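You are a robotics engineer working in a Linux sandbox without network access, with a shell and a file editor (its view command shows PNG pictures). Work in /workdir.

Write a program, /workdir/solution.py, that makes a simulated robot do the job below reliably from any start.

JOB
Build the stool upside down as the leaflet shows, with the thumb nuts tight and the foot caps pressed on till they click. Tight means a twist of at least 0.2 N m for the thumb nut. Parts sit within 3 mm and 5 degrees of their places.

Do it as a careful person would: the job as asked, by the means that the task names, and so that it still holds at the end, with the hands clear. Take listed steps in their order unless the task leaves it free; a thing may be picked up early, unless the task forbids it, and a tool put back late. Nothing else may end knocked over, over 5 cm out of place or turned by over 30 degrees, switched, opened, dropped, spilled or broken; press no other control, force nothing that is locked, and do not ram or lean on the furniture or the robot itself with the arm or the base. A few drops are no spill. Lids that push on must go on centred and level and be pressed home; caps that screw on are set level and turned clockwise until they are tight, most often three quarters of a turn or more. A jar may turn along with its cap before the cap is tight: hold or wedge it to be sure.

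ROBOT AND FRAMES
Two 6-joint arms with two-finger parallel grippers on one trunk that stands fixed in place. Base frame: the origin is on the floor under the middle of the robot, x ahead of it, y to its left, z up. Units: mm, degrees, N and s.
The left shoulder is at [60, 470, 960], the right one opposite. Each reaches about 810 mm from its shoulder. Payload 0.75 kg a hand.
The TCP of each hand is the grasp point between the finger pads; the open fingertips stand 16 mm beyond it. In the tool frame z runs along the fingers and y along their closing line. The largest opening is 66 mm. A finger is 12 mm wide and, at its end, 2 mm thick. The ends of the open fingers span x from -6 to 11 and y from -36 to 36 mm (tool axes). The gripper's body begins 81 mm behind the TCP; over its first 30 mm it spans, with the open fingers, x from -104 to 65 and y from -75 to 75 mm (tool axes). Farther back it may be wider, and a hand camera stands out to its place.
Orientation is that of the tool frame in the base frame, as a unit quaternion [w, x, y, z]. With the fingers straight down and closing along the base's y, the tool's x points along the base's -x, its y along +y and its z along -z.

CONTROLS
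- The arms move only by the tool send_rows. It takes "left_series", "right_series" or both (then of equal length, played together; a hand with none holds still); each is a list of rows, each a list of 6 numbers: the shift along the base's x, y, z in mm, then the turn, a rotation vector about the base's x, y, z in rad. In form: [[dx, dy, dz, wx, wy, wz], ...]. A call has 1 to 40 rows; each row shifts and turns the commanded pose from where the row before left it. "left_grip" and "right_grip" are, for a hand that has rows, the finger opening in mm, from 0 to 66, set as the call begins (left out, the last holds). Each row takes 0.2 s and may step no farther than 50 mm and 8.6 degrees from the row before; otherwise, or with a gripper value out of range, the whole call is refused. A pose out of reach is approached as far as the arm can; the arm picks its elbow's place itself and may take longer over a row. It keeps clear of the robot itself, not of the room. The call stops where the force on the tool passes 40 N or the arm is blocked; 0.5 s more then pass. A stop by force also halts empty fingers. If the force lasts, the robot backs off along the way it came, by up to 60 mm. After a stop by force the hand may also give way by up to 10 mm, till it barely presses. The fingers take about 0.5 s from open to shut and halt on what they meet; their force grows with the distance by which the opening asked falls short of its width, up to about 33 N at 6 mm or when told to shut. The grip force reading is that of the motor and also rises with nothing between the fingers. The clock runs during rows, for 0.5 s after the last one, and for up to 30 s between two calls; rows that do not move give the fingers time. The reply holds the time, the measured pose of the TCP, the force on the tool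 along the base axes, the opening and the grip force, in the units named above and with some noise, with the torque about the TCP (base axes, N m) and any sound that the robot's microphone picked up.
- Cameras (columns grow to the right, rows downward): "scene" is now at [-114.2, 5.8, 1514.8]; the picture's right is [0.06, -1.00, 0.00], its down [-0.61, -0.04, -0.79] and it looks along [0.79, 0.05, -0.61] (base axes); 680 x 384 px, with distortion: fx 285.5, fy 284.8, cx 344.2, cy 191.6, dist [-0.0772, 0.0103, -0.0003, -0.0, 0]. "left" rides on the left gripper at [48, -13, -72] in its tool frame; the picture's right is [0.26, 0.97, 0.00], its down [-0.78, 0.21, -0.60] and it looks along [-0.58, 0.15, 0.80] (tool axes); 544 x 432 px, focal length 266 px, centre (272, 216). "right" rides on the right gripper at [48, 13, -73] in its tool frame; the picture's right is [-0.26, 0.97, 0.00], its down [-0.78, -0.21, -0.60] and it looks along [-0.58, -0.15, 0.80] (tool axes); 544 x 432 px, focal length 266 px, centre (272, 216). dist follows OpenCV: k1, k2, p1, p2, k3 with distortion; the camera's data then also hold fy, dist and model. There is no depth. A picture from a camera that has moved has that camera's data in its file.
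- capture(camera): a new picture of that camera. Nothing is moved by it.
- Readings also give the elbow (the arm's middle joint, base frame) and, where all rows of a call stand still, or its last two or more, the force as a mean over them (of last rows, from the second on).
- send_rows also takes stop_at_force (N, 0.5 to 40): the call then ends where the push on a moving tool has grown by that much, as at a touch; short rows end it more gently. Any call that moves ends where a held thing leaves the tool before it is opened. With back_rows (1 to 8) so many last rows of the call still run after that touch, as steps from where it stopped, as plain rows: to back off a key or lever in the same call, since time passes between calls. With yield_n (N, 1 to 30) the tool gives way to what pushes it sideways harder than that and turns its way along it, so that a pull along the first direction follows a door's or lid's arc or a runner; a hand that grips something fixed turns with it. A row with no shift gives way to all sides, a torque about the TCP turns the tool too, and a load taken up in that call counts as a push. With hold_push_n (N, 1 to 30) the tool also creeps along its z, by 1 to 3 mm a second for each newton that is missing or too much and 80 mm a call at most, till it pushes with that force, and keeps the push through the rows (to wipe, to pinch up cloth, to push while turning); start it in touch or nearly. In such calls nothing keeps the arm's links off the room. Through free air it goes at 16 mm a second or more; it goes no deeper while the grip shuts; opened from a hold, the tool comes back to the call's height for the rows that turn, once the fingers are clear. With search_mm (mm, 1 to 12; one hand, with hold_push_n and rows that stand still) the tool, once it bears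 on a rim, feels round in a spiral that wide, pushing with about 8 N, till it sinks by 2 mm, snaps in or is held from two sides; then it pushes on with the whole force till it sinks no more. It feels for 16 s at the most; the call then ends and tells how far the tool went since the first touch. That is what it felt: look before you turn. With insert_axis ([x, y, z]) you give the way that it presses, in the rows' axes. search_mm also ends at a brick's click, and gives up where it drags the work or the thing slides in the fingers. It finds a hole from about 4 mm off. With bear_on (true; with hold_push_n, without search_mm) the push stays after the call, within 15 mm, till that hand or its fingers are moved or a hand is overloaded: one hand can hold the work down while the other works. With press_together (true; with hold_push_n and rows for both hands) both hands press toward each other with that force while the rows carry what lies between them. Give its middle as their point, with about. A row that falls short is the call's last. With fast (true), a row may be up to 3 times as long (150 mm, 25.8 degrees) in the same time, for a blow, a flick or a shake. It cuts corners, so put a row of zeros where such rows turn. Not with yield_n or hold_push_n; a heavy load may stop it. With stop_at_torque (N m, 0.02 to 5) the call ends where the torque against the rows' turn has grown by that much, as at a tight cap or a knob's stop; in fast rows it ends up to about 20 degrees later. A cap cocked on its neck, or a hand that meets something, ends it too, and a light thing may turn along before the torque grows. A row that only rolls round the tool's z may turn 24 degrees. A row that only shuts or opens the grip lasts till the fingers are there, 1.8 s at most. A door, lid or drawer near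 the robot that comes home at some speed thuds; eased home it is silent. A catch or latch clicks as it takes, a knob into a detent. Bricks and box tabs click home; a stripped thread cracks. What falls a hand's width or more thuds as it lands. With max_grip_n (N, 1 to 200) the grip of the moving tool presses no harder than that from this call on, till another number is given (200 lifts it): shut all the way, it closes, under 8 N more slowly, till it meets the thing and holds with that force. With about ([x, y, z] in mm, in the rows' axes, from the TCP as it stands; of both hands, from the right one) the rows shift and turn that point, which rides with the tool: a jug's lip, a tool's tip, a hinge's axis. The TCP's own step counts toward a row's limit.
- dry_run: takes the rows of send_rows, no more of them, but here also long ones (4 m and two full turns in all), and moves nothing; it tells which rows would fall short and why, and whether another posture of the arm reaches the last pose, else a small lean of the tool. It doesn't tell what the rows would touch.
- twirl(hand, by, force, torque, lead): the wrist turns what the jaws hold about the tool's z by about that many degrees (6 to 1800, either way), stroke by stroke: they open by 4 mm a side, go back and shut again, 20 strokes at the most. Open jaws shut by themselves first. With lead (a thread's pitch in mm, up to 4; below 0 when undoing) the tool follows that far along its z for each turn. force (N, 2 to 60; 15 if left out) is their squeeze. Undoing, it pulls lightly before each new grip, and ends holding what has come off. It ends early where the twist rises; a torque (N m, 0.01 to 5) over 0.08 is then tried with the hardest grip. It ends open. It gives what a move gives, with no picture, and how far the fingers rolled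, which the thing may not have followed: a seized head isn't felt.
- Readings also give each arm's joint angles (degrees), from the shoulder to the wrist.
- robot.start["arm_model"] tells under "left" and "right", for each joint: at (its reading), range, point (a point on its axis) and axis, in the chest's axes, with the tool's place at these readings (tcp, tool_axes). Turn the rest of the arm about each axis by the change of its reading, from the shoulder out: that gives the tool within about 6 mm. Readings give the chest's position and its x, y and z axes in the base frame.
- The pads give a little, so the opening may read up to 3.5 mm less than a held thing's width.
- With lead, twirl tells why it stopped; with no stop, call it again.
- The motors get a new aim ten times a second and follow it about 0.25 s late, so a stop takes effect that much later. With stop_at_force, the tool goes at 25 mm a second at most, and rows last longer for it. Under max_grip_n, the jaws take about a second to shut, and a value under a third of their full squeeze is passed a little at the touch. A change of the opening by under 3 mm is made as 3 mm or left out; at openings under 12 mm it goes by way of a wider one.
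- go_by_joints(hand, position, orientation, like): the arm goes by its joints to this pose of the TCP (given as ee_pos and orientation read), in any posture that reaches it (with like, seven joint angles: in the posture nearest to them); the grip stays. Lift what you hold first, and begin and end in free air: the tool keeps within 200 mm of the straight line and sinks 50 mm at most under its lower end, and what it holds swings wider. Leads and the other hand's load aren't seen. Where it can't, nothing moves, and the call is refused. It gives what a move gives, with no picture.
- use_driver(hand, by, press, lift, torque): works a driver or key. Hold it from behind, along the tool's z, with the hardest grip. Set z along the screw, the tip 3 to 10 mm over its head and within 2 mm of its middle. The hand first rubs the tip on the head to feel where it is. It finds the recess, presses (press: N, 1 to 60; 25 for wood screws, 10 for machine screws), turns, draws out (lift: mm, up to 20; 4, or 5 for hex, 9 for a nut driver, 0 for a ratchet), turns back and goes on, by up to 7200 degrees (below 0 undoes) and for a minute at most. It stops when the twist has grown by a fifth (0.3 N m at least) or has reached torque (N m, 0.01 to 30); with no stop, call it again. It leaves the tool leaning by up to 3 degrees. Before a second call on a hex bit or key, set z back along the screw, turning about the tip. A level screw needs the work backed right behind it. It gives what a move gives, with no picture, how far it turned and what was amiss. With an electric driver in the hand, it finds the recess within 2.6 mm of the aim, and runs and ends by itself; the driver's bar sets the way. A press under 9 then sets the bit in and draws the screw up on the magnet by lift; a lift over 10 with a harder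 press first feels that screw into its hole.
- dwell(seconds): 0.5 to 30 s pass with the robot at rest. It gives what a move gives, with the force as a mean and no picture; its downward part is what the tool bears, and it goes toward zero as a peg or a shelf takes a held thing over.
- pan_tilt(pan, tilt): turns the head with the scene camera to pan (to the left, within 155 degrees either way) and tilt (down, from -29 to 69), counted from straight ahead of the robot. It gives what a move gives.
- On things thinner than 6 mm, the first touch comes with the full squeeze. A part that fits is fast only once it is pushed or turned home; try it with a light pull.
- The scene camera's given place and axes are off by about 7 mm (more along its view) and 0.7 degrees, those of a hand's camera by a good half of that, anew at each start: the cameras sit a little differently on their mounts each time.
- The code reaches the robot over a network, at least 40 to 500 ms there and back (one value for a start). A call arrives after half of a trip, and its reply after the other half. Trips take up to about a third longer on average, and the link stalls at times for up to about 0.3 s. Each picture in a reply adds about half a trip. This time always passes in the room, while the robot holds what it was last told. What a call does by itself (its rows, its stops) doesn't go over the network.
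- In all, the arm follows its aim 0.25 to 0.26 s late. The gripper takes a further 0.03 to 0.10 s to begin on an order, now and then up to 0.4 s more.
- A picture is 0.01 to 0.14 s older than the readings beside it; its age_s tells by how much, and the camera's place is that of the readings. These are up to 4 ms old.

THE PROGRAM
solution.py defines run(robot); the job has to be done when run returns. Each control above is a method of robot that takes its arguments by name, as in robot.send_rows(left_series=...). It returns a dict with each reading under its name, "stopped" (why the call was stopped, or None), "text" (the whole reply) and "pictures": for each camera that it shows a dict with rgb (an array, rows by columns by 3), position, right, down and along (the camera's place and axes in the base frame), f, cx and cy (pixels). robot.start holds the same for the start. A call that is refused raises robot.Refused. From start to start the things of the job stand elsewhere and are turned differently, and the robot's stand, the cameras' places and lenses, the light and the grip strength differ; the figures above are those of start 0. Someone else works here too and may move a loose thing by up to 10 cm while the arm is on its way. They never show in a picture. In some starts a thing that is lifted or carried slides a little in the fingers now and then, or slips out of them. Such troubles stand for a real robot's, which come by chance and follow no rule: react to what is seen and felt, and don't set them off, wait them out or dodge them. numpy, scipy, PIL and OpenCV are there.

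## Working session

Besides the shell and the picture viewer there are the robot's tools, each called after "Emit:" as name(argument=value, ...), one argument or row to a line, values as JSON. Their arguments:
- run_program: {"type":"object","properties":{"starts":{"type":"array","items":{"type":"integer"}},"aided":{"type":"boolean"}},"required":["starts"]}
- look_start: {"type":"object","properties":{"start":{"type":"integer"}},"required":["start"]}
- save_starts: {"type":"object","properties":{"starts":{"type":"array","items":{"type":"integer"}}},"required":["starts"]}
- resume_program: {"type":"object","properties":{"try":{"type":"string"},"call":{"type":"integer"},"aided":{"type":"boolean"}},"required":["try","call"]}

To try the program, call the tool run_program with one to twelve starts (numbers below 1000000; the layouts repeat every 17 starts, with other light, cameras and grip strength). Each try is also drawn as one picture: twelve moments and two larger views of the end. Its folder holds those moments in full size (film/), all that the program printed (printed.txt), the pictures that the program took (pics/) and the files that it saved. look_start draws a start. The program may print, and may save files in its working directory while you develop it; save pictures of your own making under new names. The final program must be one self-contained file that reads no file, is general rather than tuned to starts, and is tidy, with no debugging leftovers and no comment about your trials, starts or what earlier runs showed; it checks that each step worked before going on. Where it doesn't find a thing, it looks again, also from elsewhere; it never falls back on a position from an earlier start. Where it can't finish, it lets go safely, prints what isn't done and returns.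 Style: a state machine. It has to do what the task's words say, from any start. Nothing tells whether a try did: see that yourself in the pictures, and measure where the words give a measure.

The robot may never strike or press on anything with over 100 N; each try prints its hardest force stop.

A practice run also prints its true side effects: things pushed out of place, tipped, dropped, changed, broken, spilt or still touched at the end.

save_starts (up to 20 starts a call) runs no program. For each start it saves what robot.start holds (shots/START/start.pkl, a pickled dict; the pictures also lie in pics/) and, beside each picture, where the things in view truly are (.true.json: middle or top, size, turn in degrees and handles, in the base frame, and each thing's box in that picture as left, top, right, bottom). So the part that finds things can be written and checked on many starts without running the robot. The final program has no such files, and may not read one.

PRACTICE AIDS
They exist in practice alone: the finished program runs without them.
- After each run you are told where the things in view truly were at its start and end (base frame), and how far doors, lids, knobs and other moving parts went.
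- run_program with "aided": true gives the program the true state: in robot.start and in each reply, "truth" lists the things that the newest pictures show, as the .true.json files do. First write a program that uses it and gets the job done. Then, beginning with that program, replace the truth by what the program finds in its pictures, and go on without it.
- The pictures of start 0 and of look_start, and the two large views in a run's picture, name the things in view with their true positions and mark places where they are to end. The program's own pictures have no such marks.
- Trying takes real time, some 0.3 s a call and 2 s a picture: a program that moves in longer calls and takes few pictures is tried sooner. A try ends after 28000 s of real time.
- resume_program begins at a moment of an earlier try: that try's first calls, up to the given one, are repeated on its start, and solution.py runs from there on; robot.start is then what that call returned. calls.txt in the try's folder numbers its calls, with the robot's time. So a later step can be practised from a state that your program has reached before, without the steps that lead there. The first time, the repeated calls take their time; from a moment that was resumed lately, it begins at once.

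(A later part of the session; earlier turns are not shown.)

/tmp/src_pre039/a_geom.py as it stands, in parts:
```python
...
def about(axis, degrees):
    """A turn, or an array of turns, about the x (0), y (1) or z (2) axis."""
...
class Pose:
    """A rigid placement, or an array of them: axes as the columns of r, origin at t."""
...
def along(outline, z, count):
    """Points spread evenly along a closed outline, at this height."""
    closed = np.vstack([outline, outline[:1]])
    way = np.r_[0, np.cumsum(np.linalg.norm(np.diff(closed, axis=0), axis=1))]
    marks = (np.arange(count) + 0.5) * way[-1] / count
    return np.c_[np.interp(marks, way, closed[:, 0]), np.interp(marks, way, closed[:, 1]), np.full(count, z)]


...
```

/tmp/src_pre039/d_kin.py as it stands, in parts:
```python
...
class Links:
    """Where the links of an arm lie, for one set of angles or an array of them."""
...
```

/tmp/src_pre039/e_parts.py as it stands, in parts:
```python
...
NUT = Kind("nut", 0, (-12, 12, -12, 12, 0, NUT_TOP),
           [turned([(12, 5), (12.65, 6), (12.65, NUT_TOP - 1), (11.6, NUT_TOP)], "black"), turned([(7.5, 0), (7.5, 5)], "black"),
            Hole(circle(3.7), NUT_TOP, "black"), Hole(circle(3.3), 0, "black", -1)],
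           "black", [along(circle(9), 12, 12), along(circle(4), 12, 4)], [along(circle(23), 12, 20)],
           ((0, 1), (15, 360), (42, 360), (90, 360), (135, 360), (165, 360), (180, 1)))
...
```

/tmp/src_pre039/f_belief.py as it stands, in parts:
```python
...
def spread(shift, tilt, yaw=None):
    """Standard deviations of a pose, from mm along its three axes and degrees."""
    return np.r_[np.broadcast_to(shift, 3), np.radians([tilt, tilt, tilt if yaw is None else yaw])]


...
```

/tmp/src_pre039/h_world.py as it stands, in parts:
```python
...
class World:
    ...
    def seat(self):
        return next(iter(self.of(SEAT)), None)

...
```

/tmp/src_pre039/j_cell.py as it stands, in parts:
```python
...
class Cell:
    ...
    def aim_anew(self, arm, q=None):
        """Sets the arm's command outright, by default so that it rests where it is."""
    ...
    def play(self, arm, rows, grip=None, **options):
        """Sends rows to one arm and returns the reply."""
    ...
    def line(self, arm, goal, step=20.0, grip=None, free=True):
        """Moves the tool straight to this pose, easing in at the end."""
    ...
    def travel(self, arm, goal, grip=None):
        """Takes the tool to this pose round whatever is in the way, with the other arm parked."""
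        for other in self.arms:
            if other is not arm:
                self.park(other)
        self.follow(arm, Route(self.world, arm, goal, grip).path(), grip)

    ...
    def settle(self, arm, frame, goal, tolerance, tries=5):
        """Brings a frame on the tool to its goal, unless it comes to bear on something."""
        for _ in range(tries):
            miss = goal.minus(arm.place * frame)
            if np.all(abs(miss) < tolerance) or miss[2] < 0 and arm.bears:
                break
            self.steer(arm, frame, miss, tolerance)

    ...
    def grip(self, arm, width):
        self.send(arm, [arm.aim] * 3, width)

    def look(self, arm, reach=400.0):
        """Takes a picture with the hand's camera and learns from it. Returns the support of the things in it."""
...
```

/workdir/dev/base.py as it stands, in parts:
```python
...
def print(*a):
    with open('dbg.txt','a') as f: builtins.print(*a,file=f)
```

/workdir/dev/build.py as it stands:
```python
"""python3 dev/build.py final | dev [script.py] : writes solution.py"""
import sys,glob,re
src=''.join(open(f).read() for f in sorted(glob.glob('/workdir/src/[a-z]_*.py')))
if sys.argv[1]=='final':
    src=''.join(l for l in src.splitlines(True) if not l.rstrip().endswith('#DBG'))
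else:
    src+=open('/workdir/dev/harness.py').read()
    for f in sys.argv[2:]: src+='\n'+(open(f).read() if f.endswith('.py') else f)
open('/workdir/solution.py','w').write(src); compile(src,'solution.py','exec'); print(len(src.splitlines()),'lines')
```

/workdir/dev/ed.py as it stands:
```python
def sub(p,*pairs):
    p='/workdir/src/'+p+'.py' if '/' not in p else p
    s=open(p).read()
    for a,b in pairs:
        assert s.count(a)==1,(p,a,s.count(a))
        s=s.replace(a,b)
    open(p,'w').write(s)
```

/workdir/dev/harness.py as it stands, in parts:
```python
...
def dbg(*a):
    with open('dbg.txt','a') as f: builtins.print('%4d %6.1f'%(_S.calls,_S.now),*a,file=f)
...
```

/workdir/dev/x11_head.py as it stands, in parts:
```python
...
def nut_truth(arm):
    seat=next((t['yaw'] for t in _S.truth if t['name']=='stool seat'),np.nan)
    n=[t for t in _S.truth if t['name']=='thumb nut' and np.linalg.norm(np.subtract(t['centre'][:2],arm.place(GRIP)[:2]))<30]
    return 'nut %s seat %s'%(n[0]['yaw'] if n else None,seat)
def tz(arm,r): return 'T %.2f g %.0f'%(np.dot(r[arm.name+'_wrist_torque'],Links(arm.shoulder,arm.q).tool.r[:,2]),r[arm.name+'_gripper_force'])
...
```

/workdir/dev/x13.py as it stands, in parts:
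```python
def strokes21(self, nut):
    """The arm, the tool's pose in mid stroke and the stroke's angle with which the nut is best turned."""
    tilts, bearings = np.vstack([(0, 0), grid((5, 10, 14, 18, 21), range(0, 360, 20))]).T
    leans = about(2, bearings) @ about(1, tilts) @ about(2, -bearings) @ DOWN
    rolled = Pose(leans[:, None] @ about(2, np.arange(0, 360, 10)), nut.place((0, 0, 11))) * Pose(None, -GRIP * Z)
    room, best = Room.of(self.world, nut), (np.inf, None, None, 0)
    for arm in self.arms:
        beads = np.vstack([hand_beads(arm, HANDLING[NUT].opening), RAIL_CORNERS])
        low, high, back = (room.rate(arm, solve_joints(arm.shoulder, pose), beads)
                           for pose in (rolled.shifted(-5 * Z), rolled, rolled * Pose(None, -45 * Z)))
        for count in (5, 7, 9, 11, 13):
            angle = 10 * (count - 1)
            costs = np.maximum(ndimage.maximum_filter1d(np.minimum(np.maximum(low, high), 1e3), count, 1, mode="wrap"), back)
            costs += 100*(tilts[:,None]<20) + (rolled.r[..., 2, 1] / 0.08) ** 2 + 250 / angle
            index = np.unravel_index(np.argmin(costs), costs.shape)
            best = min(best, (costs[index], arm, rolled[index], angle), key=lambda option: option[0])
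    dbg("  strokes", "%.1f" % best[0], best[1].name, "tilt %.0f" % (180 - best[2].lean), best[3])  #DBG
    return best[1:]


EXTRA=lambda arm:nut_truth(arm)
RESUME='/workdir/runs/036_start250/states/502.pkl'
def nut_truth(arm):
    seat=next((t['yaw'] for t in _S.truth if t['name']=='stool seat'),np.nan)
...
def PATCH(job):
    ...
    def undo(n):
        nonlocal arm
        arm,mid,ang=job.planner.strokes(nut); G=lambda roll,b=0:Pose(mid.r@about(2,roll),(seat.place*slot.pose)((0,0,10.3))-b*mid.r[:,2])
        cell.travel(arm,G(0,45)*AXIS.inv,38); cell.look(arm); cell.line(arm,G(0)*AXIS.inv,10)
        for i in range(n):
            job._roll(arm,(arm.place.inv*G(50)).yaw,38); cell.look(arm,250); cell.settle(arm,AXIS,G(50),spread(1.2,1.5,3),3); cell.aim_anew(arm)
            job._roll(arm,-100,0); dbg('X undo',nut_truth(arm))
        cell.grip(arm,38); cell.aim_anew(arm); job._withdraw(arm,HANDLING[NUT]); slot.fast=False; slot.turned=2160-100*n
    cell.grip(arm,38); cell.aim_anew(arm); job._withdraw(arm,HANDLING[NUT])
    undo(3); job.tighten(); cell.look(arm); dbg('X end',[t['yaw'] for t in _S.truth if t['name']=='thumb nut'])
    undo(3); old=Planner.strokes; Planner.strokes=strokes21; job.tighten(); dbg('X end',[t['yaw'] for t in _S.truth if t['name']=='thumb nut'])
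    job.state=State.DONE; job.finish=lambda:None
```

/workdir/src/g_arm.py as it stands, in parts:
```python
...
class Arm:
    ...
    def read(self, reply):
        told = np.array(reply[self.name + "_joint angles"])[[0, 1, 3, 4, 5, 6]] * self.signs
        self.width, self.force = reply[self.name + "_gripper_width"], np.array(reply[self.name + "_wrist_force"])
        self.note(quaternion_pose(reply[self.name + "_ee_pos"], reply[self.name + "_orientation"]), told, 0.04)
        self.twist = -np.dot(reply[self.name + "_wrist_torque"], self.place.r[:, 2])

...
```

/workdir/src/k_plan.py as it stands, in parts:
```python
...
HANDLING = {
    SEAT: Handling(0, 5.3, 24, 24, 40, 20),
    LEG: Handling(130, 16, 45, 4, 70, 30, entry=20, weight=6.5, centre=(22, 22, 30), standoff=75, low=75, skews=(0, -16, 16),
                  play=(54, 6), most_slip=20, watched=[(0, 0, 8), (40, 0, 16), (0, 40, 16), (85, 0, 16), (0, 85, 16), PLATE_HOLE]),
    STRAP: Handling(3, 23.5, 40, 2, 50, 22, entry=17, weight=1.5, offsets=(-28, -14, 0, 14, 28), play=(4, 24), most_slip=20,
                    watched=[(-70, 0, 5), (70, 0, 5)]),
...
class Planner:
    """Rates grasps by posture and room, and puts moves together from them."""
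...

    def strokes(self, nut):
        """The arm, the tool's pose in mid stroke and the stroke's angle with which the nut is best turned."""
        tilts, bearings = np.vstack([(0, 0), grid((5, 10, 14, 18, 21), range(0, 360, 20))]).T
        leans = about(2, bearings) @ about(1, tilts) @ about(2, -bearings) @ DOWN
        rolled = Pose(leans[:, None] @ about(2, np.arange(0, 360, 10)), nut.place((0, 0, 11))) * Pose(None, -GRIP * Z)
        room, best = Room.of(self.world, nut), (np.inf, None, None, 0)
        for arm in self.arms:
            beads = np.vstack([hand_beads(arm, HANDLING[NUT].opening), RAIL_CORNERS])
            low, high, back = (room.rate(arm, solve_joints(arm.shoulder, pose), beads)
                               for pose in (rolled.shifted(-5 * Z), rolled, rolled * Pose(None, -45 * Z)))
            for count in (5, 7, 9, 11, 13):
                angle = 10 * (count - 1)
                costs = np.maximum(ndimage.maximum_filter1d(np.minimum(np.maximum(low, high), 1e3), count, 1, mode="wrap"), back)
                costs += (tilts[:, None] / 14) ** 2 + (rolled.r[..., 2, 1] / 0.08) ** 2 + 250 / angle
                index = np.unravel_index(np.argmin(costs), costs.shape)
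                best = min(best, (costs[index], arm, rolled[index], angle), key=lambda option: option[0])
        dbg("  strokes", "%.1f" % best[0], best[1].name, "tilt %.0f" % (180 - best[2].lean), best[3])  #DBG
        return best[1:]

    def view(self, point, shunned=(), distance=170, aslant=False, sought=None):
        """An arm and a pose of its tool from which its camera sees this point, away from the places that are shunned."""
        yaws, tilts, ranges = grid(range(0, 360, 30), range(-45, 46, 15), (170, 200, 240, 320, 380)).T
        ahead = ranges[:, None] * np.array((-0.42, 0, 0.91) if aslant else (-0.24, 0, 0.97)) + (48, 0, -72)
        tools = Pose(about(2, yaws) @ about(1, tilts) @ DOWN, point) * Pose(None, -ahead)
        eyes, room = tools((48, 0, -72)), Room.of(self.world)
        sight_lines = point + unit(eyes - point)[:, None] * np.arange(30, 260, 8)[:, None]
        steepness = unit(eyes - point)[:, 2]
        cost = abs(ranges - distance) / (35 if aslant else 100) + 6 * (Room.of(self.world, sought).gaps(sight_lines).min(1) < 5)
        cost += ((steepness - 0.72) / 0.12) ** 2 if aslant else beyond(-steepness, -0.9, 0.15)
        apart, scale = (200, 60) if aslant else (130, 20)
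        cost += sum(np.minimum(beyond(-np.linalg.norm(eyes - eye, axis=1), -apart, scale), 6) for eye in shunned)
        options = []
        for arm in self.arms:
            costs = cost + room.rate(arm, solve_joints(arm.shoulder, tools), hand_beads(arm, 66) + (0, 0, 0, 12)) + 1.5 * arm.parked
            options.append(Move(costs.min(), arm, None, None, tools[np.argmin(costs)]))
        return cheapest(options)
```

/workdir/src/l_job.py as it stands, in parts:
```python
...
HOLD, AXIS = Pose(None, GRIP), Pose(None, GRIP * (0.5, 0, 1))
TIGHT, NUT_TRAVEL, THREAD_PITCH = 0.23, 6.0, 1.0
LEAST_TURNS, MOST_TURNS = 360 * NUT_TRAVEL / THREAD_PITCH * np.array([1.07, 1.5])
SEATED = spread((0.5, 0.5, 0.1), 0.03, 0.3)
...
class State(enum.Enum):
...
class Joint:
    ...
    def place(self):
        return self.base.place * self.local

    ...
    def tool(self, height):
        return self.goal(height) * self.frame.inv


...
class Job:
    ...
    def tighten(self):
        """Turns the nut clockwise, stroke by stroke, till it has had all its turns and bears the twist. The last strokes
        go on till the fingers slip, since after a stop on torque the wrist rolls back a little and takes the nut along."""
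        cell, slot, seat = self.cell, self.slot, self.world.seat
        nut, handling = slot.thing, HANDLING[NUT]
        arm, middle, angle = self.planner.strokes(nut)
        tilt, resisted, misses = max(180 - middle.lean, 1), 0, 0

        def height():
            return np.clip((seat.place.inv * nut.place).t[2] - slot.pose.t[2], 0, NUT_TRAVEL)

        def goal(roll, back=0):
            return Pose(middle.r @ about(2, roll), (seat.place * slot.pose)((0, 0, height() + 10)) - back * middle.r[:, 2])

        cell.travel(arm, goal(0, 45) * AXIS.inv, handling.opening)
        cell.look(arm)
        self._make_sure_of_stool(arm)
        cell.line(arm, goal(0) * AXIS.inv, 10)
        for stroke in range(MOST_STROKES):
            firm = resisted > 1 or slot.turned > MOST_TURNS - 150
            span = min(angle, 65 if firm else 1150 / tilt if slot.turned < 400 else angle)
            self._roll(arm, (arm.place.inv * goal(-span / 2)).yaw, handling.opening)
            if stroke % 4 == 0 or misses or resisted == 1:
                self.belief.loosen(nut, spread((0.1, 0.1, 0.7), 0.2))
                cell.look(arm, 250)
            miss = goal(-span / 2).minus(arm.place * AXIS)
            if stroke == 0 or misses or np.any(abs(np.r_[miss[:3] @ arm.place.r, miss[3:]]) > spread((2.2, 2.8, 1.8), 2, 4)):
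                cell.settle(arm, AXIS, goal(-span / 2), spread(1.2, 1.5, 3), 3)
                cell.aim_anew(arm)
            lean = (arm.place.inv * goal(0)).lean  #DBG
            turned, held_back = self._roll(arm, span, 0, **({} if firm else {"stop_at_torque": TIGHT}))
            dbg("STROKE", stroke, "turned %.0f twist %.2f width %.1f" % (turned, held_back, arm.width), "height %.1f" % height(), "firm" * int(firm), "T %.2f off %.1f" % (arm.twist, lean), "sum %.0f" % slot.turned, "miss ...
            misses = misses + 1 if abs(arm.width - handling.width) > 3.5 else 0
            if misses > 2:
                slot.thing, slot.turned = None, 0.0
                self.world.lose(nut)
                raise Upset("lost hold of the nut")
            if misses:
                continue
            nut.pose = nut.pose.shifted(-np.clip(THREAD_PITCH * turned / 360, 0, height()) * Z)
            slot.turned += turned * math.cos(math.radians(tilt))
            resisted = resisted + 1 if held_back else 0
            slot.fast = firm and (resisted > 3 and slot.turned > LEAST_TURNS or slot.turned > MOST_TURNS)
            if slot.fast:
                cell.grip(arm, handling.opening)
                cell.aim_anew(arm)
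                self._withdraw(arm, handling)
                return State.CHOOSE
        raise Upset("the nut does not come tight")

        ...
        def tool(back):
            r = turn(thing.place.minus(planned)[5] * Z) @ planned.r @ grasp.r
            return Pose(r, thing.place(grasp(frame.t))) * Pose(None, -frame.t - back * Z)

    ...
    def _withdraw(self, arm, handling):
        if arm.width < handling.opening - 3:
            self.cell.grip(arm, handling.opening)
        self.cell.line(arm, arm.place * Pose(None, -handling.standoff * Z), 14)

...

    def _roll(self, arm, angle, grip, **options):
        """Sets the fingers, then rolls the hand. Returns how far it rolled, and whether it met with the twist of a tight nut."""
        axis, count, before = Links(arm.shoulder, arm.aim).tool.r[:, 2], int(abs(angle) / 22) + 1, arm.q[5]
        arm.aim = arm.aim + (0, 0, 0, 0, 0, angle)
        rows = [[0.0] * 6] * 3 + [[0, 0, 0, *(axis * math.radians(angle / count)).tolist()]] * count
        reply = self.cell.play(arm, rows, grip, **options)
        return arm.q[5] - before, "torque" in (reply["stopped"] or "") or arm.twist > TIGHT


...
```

```bash
cd /workdir; grep " X \|STROKE\|strokes\|UPSET\|heard" runs/040_*/dbg.txt | cut -c1-190
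```

```text
 506  816.0   strokes 2.2 right tilt 5 120
 514  828.1 X undo nut 153.0 seat -176.0
 518  833.8 X undo nut -111.0 seat -176.0
 524  841.5 X undo nut -8.0 seat -176.0
 527  845.3   strokes 2.2 right tilt 5 120
 537  859.1 STROKE 0 turned 119 twist 0.00 width 25.2 height 1.0  T 0.06 off 0.9 sum 1860 miss [0.65 1.26 5.61 0.64 0.01 0.71] nut -131.0 seat -176.0
 539  864.2 STROKE 1 turned 118 twist 0.00 width 25.1 height 0.6  T 0.06 off 1.1 sum 1979 miss [-1.56 -0.02 -1.45  1.16 -0.1   1.23] nut 112.0 seat -176.0
 544  871.5 STROKE 2 turned 64 twist 1.00 width 24.6 height 0.3  T 0.06 off 0.9 sum 2097 miss [-1.56 -0.98 -1.95  0.9  -0.08  1.45] nut 53.0 seat -176.0
 548  876.5 STROKE 3 turned 9 twist 1.00 width 25.1 height 0.0  T 0.07 off 0.8 sum 2160 miss [-1.2   0.68 -0.53  0.91  0.09  1.01] nut 54.0 seat -176.0
 551  880.4 STROKE 4 turned 64 twist 0.00 width 25.0 height 0.3 firm T 0.20 off 0.8 sum 2169 miss [ 0.37 -0.09 -0.75  0.8   0.02  0.1 ] nut 52.0 seat -176.0
 554  885.3 STROKE 5 turned 9 twist 1.00 width 25.0 height 0.1  T 0.15 off 0.9 sum 2232 miss [-2.15  0.37 -1.37  1.03  0.21  1.89] nut 53.0 seat -176.0
 558  890.0 STROKE 6 turned 8 twist 1.00 width 25.0 height 0.3  T 0.11 off 1.0 sum 2242 miss [-0.34 -0.9  -1.28  1.    0.45  0.97] nut 54.0 seat -176.0
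 560  893.5 STROKE 7 turned 64 twist 1.00 width 25.0 height 0.3 firm T 0.24 off 1.0 sum 2250 miss [ 0.07 -1.6  -1.59  0.77  0.54 -0.25] nut 52.0 seat -176.0
 566  900.4 STROKE 8 turned 64 twist 0.00 width 25.0 height 0.8 firm T 0.21 off 0.9 sum 2314 miss [ 0.7  -2.19 -1.89  0.94  0.59  2.  ] nut 51.0 seat -176.0
 569  905.3 STROKE 9 turned 10 twist 1.00 width 25.0 height 0.6  T 0.09 off 1.0 sum 2378 miss [-1.89  0.05 -0.86  1.07  0.53  2.06] nut 52.0 seat -176.0
 573  909.8 STROKE 10 turned 11 twist 1.00 width 25.0 height 0.5  T 0.09 off 1.0 sum 2387 miss [-0.05 -1.02 -1.16  0.92  0.52  0.85] nut 53.0 seat -176.0
 577  915.0 STROKE 11 turned 63 twist 0.00 width 25.0 height 0.5 firm T 0.22 off 1.1 sum 2399 miss [-0.18 -1.32 -1.85  0.76  0.71  0.37] nut 52.0 seat -176.0
 584  922.9 STROKE 12 turned 8 twist 1.00 width 25.0 height 0.3  T 0.12 off 1.2 sum 2462 miss [ 0.22 -1.31 -1.99  1.12  0.82  1.99] nut 53.0 seat -176.0
 588  927.3 STROKE 13 turned 10 twist 1.00 width 25.0 height 0.0  T 0.19 off 1.5 sum 2470 miss [-0.04 -0.51 -0.32  1.08  1.1   0.66] nut 55.0 seat -176.0
 590  930.8 STROKE 14 turned 64 twist 0.00 width 25.1 height 0.0 firm T 0.20 off 1.4 sum 2481 miss [ 0.04 -2.29 -0.81  0.6   1.26  0.34] nut 52.0 seat -176.0
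 593  935.7 STROKE 15 turned 9 twist 1.00 width 25.0 height 0.0  T 0.16 off 1.3 sum 2544 miss [-1.34 -2.18 -1.36  0.81  1.21  2.09] nut 54.0 seat -176.0
 599  941.8 STROKE 16 turned 6 twist 1.00 width 25.0 height 0.3  T 0.15 off 1.2 sum 2553 miss [-0.26 -3.87 -1.28  0.49  1.36  1.28] nut 62.0 seat -176.0
 601  945.3 STROKE 17 turned 64 twist 1.00 width 25.1 height 0.3 firm T 0.24 off 1.4 sum 2559 miss [-0.06 -1.35  0.72  0.46  1.32  0.21] nut 52.0 seat -176.0
 603  949.2 STROKE 18 turned 63 twist 0.00 width 25.0 height 0.1 firm T 0.19 off 1.3 sum 2623 miss [-0.27 -1.79 -0.07  0.51  1.39  1.86] nut 51.0 seat -176.0
 606  953.9 STROKE 19 turned 11 twist 1.00 width 25.0 height 0.0  T 0.10 off 1.2 sum 2685 miss [-1.73 -1.92 -0.45  0.52  1.26  1.89] nut 52.0 seat -176.0
 613  960.9 STROKE 20 turned 10 twist 1.00 width 25.0 height 0.2  T 0.12 off 1.3 sum 2696 miss [-0.24 -2.86 -0.13  0.46  1.53  0.69] nut 54.0 seat -176.0
 615  964.2 STROKE 21 turned 64 twist 0.00 width 25.1 height 0.2 firm T 0.18 off 1.5 sum 2706 miss [ 0.   -0.61 -1.25  0.75  1.33 -0.09] nut 51.0 seat -176.0
 618  969.2 STROKE 22 turned 7 twist 1.00 width 24.8 height 0.0  T 0.20 off 1.6 sum 2770 miss [-1.45 -0.63 -1.7   0.97  1.4   1.57] nut 55.0 seat -176.0
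 625  976.2 STROKE 23 turned 4 twist 1.00 width 25.0 height 0.2  T 0.10 off 1.0 sum 2778 miss [ 0.01 -1.43 -1.78  0.87  1.49  1.4 ] nut 64.0 seat -176.0
 628  980.2 STROKE 24 turned 64 twist 1.00 width 25.1 height 0.4 firm T 0.24 off 1.3 sum 2782 miss [ 0.67  0.44  1.08  0.61  1.11 -0.2 ] nut 53.0 seat -176.0
 630  984.2 STROKE 25 turned 63 twist 1.00 width 25.0 height 0.2 firm T 0.26 off 1.1 sum 2845 miss [0.61 0.58 0.8  0.64 1.13 2.15] nut 51.0 seat -176.0
 634  988.0 X end [78.0, 38.0, 51.0]
 634  988.0   strokes 2.2 right tilt 5 120
 642 1000.0 X undo nut 131.0 seat -176.0
 648 1007.8 X undo nut -130.0 seat -176.0
 654 1015.6 X undo nut -28.0 seat -176.0
 657 1019.4   strokes 2.5 right tilt 21 100
 665 1030.6 STROKE 0 turned 99 twist 0.00 width 26.4 height 0.0  T 0.09 off 0.8 sum 1860 miss [0.94 0.46 3.03 0.36 0.32 0.66] nut -115.0 seat -176.0
 667 1035.4 STROKE 1 turned 98 twist 0.00 width 26.4 height 0.0  T 0.11 off 0.6 sum 1952 miss [-0.92  0.53  0.64  0.27  0.36  1.68] nut 154.0 seat -176.0
 669 1040.1 STROKE 2 turned 98 twist 1.00 width 26.4 height 0.0  T 0.27 off 0.3 sum 2044 miss [-1.31 -0.89 -0.25  0.03  0.41  1.42] nut 70.0 seat -176.0
 673 1046.0 STROKE 3 turned 53 twist 1.00 width 24.8 height 0.0  T 0.02 off 0.7 sum 2135 miss [-0.53  0.24 -0.53  0.21  0.85  2.37] nut 59.0 seat -176.0
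 676 1049.9 STROKE 4 turned 62 twist 1.00 width 26.2 height 0.0 firm T 0.35 off 0.5 sum 2185 miss [-0.88 -1.3  -1.11  0.16  0.69  0.71] nut 57.0 seat -176.0
 678 1053.9 STROKE 5 turned 62 twist 1.00 width 26.2 height 0.0 firm T 0.38 off 0.5 sum 2243 miss [-2.27 -2.1  -1.21 -0.53  1.29  2.24] nut 56.0 seat -176.0
 680 1057.9 STROKE 6 turned 62 twist 1.00 width 26.2 height 0.0 firm T 0.33 off 0.5 sum 2302 miss [-2.04 -2.05 -1.48 -0.53  1.15  2.05] nut 55.0 seat -176.0
 683 1061.7 X end [38.0, 55.0, -134.0]
```

```bash
cd /workdir; grep -n "NUT = \|WASHER = \|STRAP = " -A4 src/e_parts.py | cut -c1-200; grep -n "NUT: " src/k_plan.py | cut -c1-220; grep -h " X " runs/037_*/dbg.txt | tail -32 | cut -c1-130
```

```text
56:STRAP = Kind("strap", 180, (-85, 85, -12, 12, 0, STRAP_TOP),
57-             [prism(oblong(-85, 85, -12, 12), 0, STRAP_TOP, "black", False),
58-              *(Hole(circle(4.4, (x, 0)), STRAP_TOP, "black") for x in (-STUD_AT, STUD_AT))],
59-             "black", [along(oblong(-80, 80, -7, 7), 4, 30)], [along(oblong(-93, 93, -20, 20), 4, 40)])
60:WASHER = Kind("washer", 0, (-9, 9, -9, 9, 0, WASHER_TOP),
61-              [turned([(10, 0), (10, WASHER_TOP)], "bright"), Hole(circle(3.5), WASHER_TOP, "steel"), Hole(circle(3.5), 0, "steel", -1)],
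62-              "steel", [along(circle(7), 2, 12)], [along(circle(14), 2, 16)], ((0, 1), (20, 360), (55, 360), (90, 180)))
63:NUT = Kind("nut", 0, (-12, 12, -12, 12, 0, NUT_TOP),
64-           [turned([(12, 5), (12.65, 6), (12.65, NUT_TOP - 1), (11.6, NUT_TOP)], "black"), turned([(7.5, 0), (7.5, 5)], "black"),
65-            Hole(circle(3.7), NUT_TOP, "black"), Hole(circle(3.3), 0, "black", -1)],
66-           "black", [along(circle(9), 12, 12), along(circle(4), 12, 4)], [along(circle(23), 12, 20)],
67-           ((0, 1), (15, 360), (42, 360), (90, 360), (135, 360), (165, 360), (180, 1)))
30:    NUT: Handling(11, 25.1, 38, 24, 45, 18, entry=10),
 547  868.4 X B 0 j6 -43.7 lag 0.88 T -0.21 g 24 nut 42.0 seat -176.0 w 24.8 F [3.  2.2 1. ]
 548  869.7 X B 1 j6 -39.7 lag 0.90 T -0.25 g 24 nut 42.0 seat -176.0 w 24.8 F [1.2 1.2 0.4]
 549  871.1 X B 2 j6 -35.8 lag 0.98 T -0.19 g 24 nut 42.0 seat -176.0 w 24.8 F [2.5 1.  0.2]
 550  872.4 X B 3 j6 -31.6 lag 0.78 T -0.12 g 24 nut 42.0 seat -176.0 w 24.7 F [-0.5  0.4 -0.3]
 551  873.8 X B 4 j6 -27.7 lag 0.90 T -0.21 g 24 nut 42.0 seat -176.0 w 24.7 F [ 1.9  0.8 -0.3]
 552  875.1 X B 5 j6 -23.9 lag 1.10 T -0.25 g 25 nut 41.0 seat -176.0 w 24.8 F [ 2.5  0.  -0.8]
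 553  876.5 X B 6 j6 -20.1 lag 1.30 T -0.29 g 24 nut 41.0 seat -176.0 w 25.0 F [ 1.8  1.3 -0.2]
 554  877.8 X B 7 j6 -16.0 lag 1.16 T -0.22 g 24 nut 41.0 seat -176.0 w 25.0 F [2. 0. 1.]
 555  879.1 X B 8 j6 -11.9 lag 1.07 T -0.22 g 24 nut 40.0 seat -176.0 w 25.0 F [ 1.4  1.5 -0.7]
 556  880.5 X B 9 j6 -7.4 lag 0.57 T -0.16 g 24 nut 40.0 seat -176.0 w 24.8 F [ 0.4  0.4 -0.1]
 557  881.9 X B 10 j6 -3.6 lag 0.77 T -0.20 g 24 nut 40.0 seat -176.0 w 24.7 F [ 1.5  0.6 -0.2]
 558  883.2 X B 11 j6 0.3 lag 0.92 T -0.23 g 24 nut 40.0 seat -176.0 w 24.6 F [ 2.9  1.8 -0.1]
 559  884.5 X B opened nut 40.0 seat -176.0
 560  887.1 X B later nut 40.0 seat -176.0
 566  892.8 X back 6 [-0.16 -0.49  6.96] nut 40.0 seat -176.0
 569  896.6 X deep 0 j6 -43.7 lag 0.92 T -0.18 g 25 nut 40.0 seat -176.0 w 24.7 F [-1.3 -1.   0.8]
 570  898.0 X deep 1 j6 -39.7 lag 0.94 T -0.22 g 24 nut 40.0 seat -176.0 w 24.7 F [-0.8 -1.6 -0.1]
 571  899.3 X deep 2 j6 -35.7 lag 0.97 T -0.24 g 24 nut 39.0 seat -176.0 w 24.8 F [2.2 0.6 2.7]
 572  900.6 X deep 3 j6 -31.3 lag 0.59 T -0.20 g 24 nut 39.0 seat -176.0 w 24.7 F [ 0.3 -0.2  0.2]
 573  902.0 X deep 4 j6 -27.3 lag 0.59 T -0.15 g 24 nut 39.0 seat -176.0 w 24.7 F [-0.2 -1.4  0.3]
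 574  903.3 X deep 5 j6 -23.6 lag 0.91 T -0.23 g 24 nut 39.0 seat -176.0 w 24.7 F [-0.2 -0.9  0.9]
 575  904.7 X deep 6 j6 -19.9 lag 1.17 T -0.30 g 24 nut 39.0 seat -176.0 w 24.8 F [3.9 2.5 3.1]
 576  906.0 X deep 7 j6 -15.7 lag 1.01 T -0.23 g 24 nut 39.0 seat -176.0 w 25.0 F [ 1.7  0.4 -0.3]
 577  907.4 X deep 8 j6 -11.7 lag 0.93 T -0.21 g 24 nut 38.0 seat -176.0 w 25.0 F [ 1.6  0.8 -0.2]
 578  908.7 X deep 9 j6 -7.7 lag 0.96 T -0.13 g 23 nut 38.0 seat -176.0 w 25.0 F [3.1 0.7 0.1]
 579  910.1 X deep 10 j6 -3.3 lag 0.59 T -0.11 g 24 nut 38.0 seat -176.0 w 24.8 F [2.5 0.4 0. ]
 580  911.4 X deep 11 j6 0.2 lag 1.04 T -0.16 g 24 nut 38.0 seat -176.0 w 24.7 F [ 1.6  1.2 -0.2]
 581  912.8 X deep opened nut 38.0 seat -176.0
 582  915.3 X deep later nut 38.0 seat -176.0
 588  920.9 X back 10 [ 0.77  1.02 10.32] nut 38.0 seat -176.0
 590  934.8 X twirl 0.2 nut 38.0 seat -176.0 ['fingers rolled: 0.0', 'strokes: 2', 'stopped: the twist at the wrist rose to the to
 592  948.2 X twirl 0.3 nut 38.0 seat -176.0 ['fingers rolled: 7.0', 'strokes: 2', 'stopped: the twist at the wrist rose to the to
```

```bash
cd /workdir; python3 - <<'E'
import textwrap
h=open('/workdir/dev/x11_head.py').read()
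s=open('/workdir/src/k_plan.py').read(); a=s.index("    def strokes(self"); b=s.index("    def view(self")
st=textwrap.dedent(s[a:b]).replace("def strokes","def strokes21").replace("(tilts[:, None] / 14) ** 2","100*(tilts[:,None]<20)")
open('/workdir/dev/x14.py','w').write(st+"\nEXTRA=lambda arm:nut_truth(arm)\n"+h+'''
    cell.grip(arm,38); cell.aim_anew(arm); job._withdraw(arm,HANDLING[NUT])
    def at(roll,depth):
        job._roll(arm,(arm.place.inv*G(roll)).yaw,38); cell.look(arm,250); cell.settle(arm,AXIS,G(roll,0,depth),spread(1.2,1.5,3),3); cell.aim_anew(arm)
    def stroke(span,n,tag,depth=10):
        at(-span/2,depth)
        axis=Links(arm.shoulder,arm.aim).tool.r[:,2]; arm.aim=arm.aim+(0,0,0,0,0,span); b=arm.q[5]
        r=cell.play(arm,[[0.]*6]*3+[[0,0,0,*(axis*math.radians(span/n)).tolist()]]*n,0)
        dbg('X',tag,'span',span,'rows',n,'depth',depth,'turned %.0f lag %.2f'%(arm.q[5]-b,arm.aim[5]-arm.q[5]),tz(arm,r),nut_truth(arm),'w %.1f'%arm.width,'F',arm.force)
    for plan in (strokes21,Planner.strokes):
        arm,mid,ang=plan(job.planner,nut); G=lambda roll,b=0,depth=10:Pose(mid.r@about(2,roll),(seat.place*slot.pose)((0,0,depth))-b*mid.r[:,2])
        cell.travel(arm,G(0,45)*AXIS.inv,38); cell.look(arm); cell.line(arm,G(0)*AXIS.inv,10)
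        for span,n,depth in ((40,20,10),(24,36,10),(40,20,6)) if plan is strokes21 else ((40,20,10),(40,36,7)):
            stroke(-50,5,'undo'); stroke(80,4,'base',depth)
            for i in range(2): stroke(span,n,'var',depth)
        cell.grip(arm,38); cell.aim_anew(arm); job._withdraw(arm,HANDLING[NUT])
    job.state=State.DONE; job.finish=lambda:None
''')
E
python3 dev/build.py dev dev/x14.py
```

```text
3120 lines
```

Emit:
resume_program(
  try="036_start250",
  call=555,
  aided=true,
)

```text
start 250: the program ran to its end; ended at 1006 s after 122 calls; force stops 0; side effects: none; picture: runs/041_start250/film.png
truly, at the start (base frame, mm): stool seat middle [457.0, -22.0, 761.0], turned -176.0 degrees; tie strap middle [367.0, 287.0, 756.0], turned -73.0 degrees; tie strap middle [419.0, 303.0, 756.0], turned -73.0 degrees; gold stool leg middle [605.0, 429.0, 829.0], turned 39.0 degrees; washer middle [368.0, -268.0, 759.0], turned -77.0 degrees; gold stool leg middle [603.0, 229.0, 829.0], turned 27.0 degrees; washer middle [379.0, -317.0, 759.0], turned -77.0 degrees; gold stool leg middle [508.0, -273.0, 829.0], turned -11.0 degrees; washer middle [390.0, -366.0, 759.0], turned -77.0 degrees; gold stool leg middle [714.0, -404.0, 829.0], turned -57.0 degrees; washer middle [401.0, -414.0, 759.0], turned -77.0 degrees; thumb nut middle [678.0, -294.0, 748.0], turned 78.0 degrees; foot cap middle [320.0, 476.0, 752.0], turned -167.0 degrees; thumb nut middle [262.0, -135.0, 748.0], turned 38.0 degrees; foot cap middle [276.0, 281.0, 752.0], turned -118.0 degrees; thumb nut middle [337.0, -476.0, 748.0], turned 10.0 degrees
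truly, at the end (base frame, mm): stool seat middle [457.0, -23.0, 761.0], turned -176.0 degrees; tie strap middle [462.0, -92.0, 767.0], turned -176.0 degrees; tie strap middle [452.0, 46.0, 767.0], turned -176.0 degrees; gold stool leg middle [366.0, 56.0, 851.0], turned -86.0 degrees; washer middle [522.0, 52.0, 771.0], turned -17.0 degrees; gold stool leg middle [536.0, 67.0, 851.0], turned -176.0 degrees; washer middle [383.0, 43.0, 771.0], turned -119.0 degrees; gold stool leg middle [377.0, -113.0, 851.0], turned 4.0 degrees; gold stool leg middle [547.0, -102.0, 851.0], turned 93.0 degrees; washer middle [531.0, -88.0, 771.0], turned 89.0 degrees; foot cap middle [320.0, 476.0, 752.0], turned -167.0 degrees; thumb nut middle [262.0, -135.0, 748.0], turned 38.0 degrees; foot cap middle [276.0, 281.0, 752.0], turned -118.0 degrees; thumb nut middle [392.0, -97.0, 780.0], turned 42.0 degrees; foot cap middle [489.0, 197.0, 752.0], turned 29.0 degrees; thumb nut middle [279.0, -316.0, 748.0], turned -134.0 degrees
```

```bash
cd /workdir; grep " X \|STROKE\|strokes\|UPSET\|heard" runs/041_*/dbg.txt | cut -c1-150
```

```text
 506  816.0   strokes 2.5 right tilt 21 100
 514  830.5 X undo span -50 rows 5 depth 10 turned -49 lag -1.31 T 0.21 g 24 nut 100.0 seat -176.0 w 25.7 F [-2.5 -3.5 -0.5]
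 520  837.4 X base span 80 rows 4 depth 10 turned 78 lag 1.92 T -0.30 g 24 nut 59.0 seat -176.0 w 26.5 F [ 2.4  0.8 -0.4]
 524  845.7 X var span 40 rows 20 depth 10 turned 39 lag 1.29 T -0.25 g 24 nut 57.0 seat -176.0 w 25.4 F [ 4.7  2.7 -0.3]
 530  855.4 X var span 40 rows 20 depth 10 turned 38 lag 1.70 T -0.37 g 24 nut 56.0 seat -176.0 w 25.4 F [3.8 3.7 0.7]
 535  861.3 X undo span -50 rows 5 depth 10 turned -49 lag -1.37 T 0.26 g 24 nut 77.0 seat -176.0 w 25.8 F [-1.8 -2.2  0.7]
 539  866.0 X base span 80 rows 4 depth 10 turned 78 lag 2.07 T -0.33 g 24 nut 57.0 seat -176.0 w 26.5 F [5.2 2.5 0.9]
 545  879.6 X var span 24 rows 36 depth 10 turned 22 lag 1.63 T -0.35 g 24 nut 55.0 seat -176.0 w 25.0 F [3.4 1.  0. ]
 550  891.8 X var span 24 rows 36 depth 10 turned 22 lag 1.85 T -0.32 g 24 nut 53.0 seat -176.0 w 25.0 F [3.5 1.1 0.5]
 557  899.4 X undo span -50 rows 5 depth 10 turned -48 lag -1.83 T 0.32 g 24 nut 60.0 seat -176.0 w 25.6 F [-3.5 -1.8  0.4]
 562  905.0 X base span 80 rows 4 depth 6 turned 78 lag 1.90 T -0.36 g 24 nut 55.0 seat -176.0 w 26.0 F [ 4.4  2.8 -1.1]
 567  914.2 X var span 40 rows 20 depth 6 turned 39 lag 1.47 T -0.35 g 24 nut 54.0 seat -176.0 w 25.3 F [ 6.9  5.6 -0.1]
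 573  924.4 X var span 40 rows 20 depth 6 turned 38 lag 1.48 T -0.35 g 24 nut 52.0 seat -176.0 w 25.4 F [5.5 3.3 0.2]
 576  928.2   strokes 2.2 right tilt 5 120
 584  940.2 X undo span -50 rows 5 depth 10 turned -49 lag -1.01 T 0.12 g 23 nut 79.0 seat -176.0 w 24.6 F [-1.5  1.2  0.7]
 589  946.0 X base span 80 rows 4 depth 10 turned 78 lag 1.82 T -0.29 g 24 nut 54.0 seat -176.0 w 25.2 F [3.6 0.2 0.8]
 593  954.3 X var span 40 rows 20 depth 10 turned 38 lag 1.92 T -0.40 g 24 nut 47.0 seat -176.0 w 25.0 F [-1.9 -3.2  3.5]
 599  964.1 X var span 40 rows 20 depth 10 turned 38 lag 1.97 T -0.48 g 24 nut 45.0 seat -176.0 w 25.2 F [-2.7 -3.6  3.5]
 606  971.9 X undo span -50 rows 5 depth 10 turned -49 lag -1.22 T 0.18 g 24 nut 45.0 seat -176.0 w 25.0 F [-0.3  1.8  0.1]
 612  978.5 X base span 80 rows 4 depth 7 turned 78 lag 1.64 T -0.18 g 24 nut 45.0 seat -176.0 w 25.1 F [ 2.7 -0.6 -0.1]
 617  991.0 X var span 40 rows 36 depth 7 turned 39 lag 1.50 T -0.30 g 24 nut 43.0 seat -176.0 w 25.0 F [ 0.9 -1.  -0.6]
 621 1002.1 X var span 40 rows 36 depth 7 turned 39 lag 1.60 T -0.42 g 24 nut 42.0 seat -176.0 w 25.0 F [-0.8 -3.4  5.9]
```

```bash
cd /workdir; python3 - <<'E'
exec(open('/workdir/dev/ed.py').read())
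sub('l_job',
('''till it has had all its turns and bears the twist. The last strokes
        go on till the fingers slip, since after a stop on torque the wrist rolls back a little and takes the nut along."""''',
'''till it has had all its turns and bears the twist. The last strokes
        are slow and have no stop on torque, after which the wrist would roll back a little and take the nut along."""'''),
("tilt, resisted, misses = max(180 - middle.lean, 1), 0, 0","tilt, resisted, misses, firm = max(180 - middle.lean, 1), 0, 0, False"),
("            return Pose(middle.r @ about(2, roll), (seat.place * slot.pose)((0, 0, height() + 10)) - back * middle.r[:, 2])",
 "            point = (seat.place * slot.pose)((0, 0, height() + (8 if firm else 10)))\n            return Pose(middle.r @ about(2, roll), point - back * middle.r[:, 2])"),
("span = min(angle, 65 if firm else","span = min(angle, 40 if firm else"),
('''self._roll(arm, span, 0, **({} if firm else {"stop_at_torque": TIGHT}))''','''self._roll(arm, span, 0, pace=1.8) if firm else self._roll(arm, span, 0, stop_at_torque=TIGHT)'''),
("resisted = resisted + 1 if held_back else 0","resisted = min(resisted + 1, 5) if held_back else max(min(resisted, 3) - 1, 0)"),
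("(resisted > 3 and slot.turned > LEAST_TURNS","(resisted > 4 and slot.turned > LEAST_TURNS"),
("np.array([1.07, 1.5])","np.array([1.05, 1.5])"),
("def _roll(self, arm, angle, grip, **options):","def _roll(self, arm, angle, grip, pace=22, **options):"),
("int(abs(angle) / 22) + 1, arm.q[5]","int(abs(angle) / pace) + 1, arm.q[5]"),
("or arm.twist > TIGHT","or arm.twist > 0.75 * TIGHT"),
)
E
grep -n "def tighten" -A54 src/l_job.py | cut -c1-160 | grep -v "#DBG"; python3 dev/build.py final; python3 dev/unused.py; python3 dev/build.py dev "STOP_AT=lambda job: job.upsets>=20 or _S.now>3800"; python3 -c "
for s in range(255,272): print(s, s%17, end=' | ')"
```

```text
339:    def tighten(self):
340-        """Turns the nut clockwise, stroke by stroke, till it has had all its turns and bears the twist. The last strokes
341-        are slow and have no stop on torque, after which the wrist would roll back a little and take the nut along."""
342-        cell, slot, seat = self.cell, self.slot, self.world.seat
343-        nut, handling = slot.thing, HANDLING[NUT]
344-        arm, middle, angle = self.planner.strokes(nut)
345-        tilt, resisted, misses, firm = max(180 - middle.lean, 1), 0, 0, False
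346-
347-        def height():
348-            return np.clip((seat.place.inv * nut.place).t[2] - slot.pose.t[2], 0, NUT_TRAVEL)
349-
350-        def goal(roll, back=0):
351-            point = (seat.place * slot.pose)((0, 0, height() + (8 if firm else 10)))
352-            return Pose(middle.r @ about(2, roll), point - back * middle.r[:, 2])
353-
354-        cell.travel(arm, goal(0, 45) * AXIS.inv, handling.opening)
355-        cell.look(arm)
356-        self._make_sure_of_stool(arm)
357-        cell.line(arm, goal(0) * AXIS.inv, 10)
358-        for stroke in range(MOST_STROKES):
359-            firm = resisted > 1 or slot.turned > MOST_TURNS - 150
360-            span = min(angle, 40 if firm else 1150 / tilt if slot.turned < 400 else angle)
361-            self._roll(arm, (arm.place.inv * goal(-span / 2)).yaw, handling.opening)
362-            if stroke % 4 == 0 or misses or resisted == 1:
363-                self.belief.loosen(nut, spread((0.1, 0.1, 0.7), 0.2))
364-                cell.look(arm, 250)
365-            miss = goal(-span / 2).minus(arm.place * AXIS)
366-            if stroke == 0 or misses or np.any(abs(np.r_[miss[:3] @ arm.place.r, miss[3:]]) > spread((2.2, 2.8, 1.8), 2, 4)):
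367-                cell.settle(arm, AXIS, goal(-span / 2), spread(1.2, 1.5, 3), 3)
368-                cell.aim_anew(arm)
370-            turned, held_back = self._roll(arm, span, 0, pace=1.8) if firm else self._roll(arm, span, 0, stop_at_torque=TIGHT)
371-            dbg("STROKE", stroke, "turned %.0f twist %.2f width %.1f" % (turned, held_back, arm.width), "height %.1f" % height(), "firm" * int(firm), "T %.2
372-            misses = misses + 1 if abs(arm.width - handling.width) > 3.5 else 0
373-            if misses > 2:
374-                slot.thing, slot.turned = None, 0.0
375-                self.world.lose(nut)
376-                raise Upset("lost hold of the nut")
377-            if misses:
378-                continue
379-            nut.pose = nut.pose.shifted(-np.clip(THREAD_PITCH * turned / 360, 0, height()) * Z)
380-            slot.turned += turned * math.cos(math.radians(tilt))
381-            resisted = min(resisted + 1, 5) if held_back else max(min(resisted, 3) - 1, 0)
382-            slot.fast = firm and (resisted > 4 and slot.turned > LEAST_TURNS or slot.turned > MOST_TURNS)
383-            if slot.fast:
384-                cell.grip(arm, handling.opening)
385-                cell.aim_anew(arm)
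386-                self._withdraw(arm, handling)
387-                return State.CHOOSE
388-        raise Upset("the nut does not come tight")
389-
390-    def press(self):
391-        """Presses a cap that has not clicked from above, with the shut fingers."""
392-        cell, slot, seat = self.cell, self.slot, self.world.seat
393-        cap, tips = slot.thing, Pose(None, GRIP + 2.3 * Z)
2950 lines
once: ['__call__', '__getitem__', '__mul__', 'check', 'choose', 'draw_seat', 'pick', 'recover', 'regroup', 'search', 'set_down', 'survey', 'tighten']
attr never read: []
3063 lines
255 0 | 256 1 | 257 2 | 258 3 | 259 4 | 260 5 | 261 6 | 262 7 | 263 8 | 264 9 | 265 10 | 266 11 | 267 12 | 268 13 | 269 14 | 270 15 | 271 16 | 
```

```bash
cd /workdir; python3 - <<'E'
exec(open('/workdir/dev/ed.py').read())
sub('l_job',("resisted = min(resisted + 1, 5) if held_back else max(min(resisted, 3) - 1, 0)","resisted = max(resisted + (1 if held_back else -1), 0)"))
E
python3 dev/build.py dev "STOP_AT=lambda job: job.upsets>=20 or _S.now>3800"; cp -r src /tmp/src_042; df -h /workdir | tail -1
```

```text
3063 lines
/dev/vda        252G   13G   69G  16% /
```

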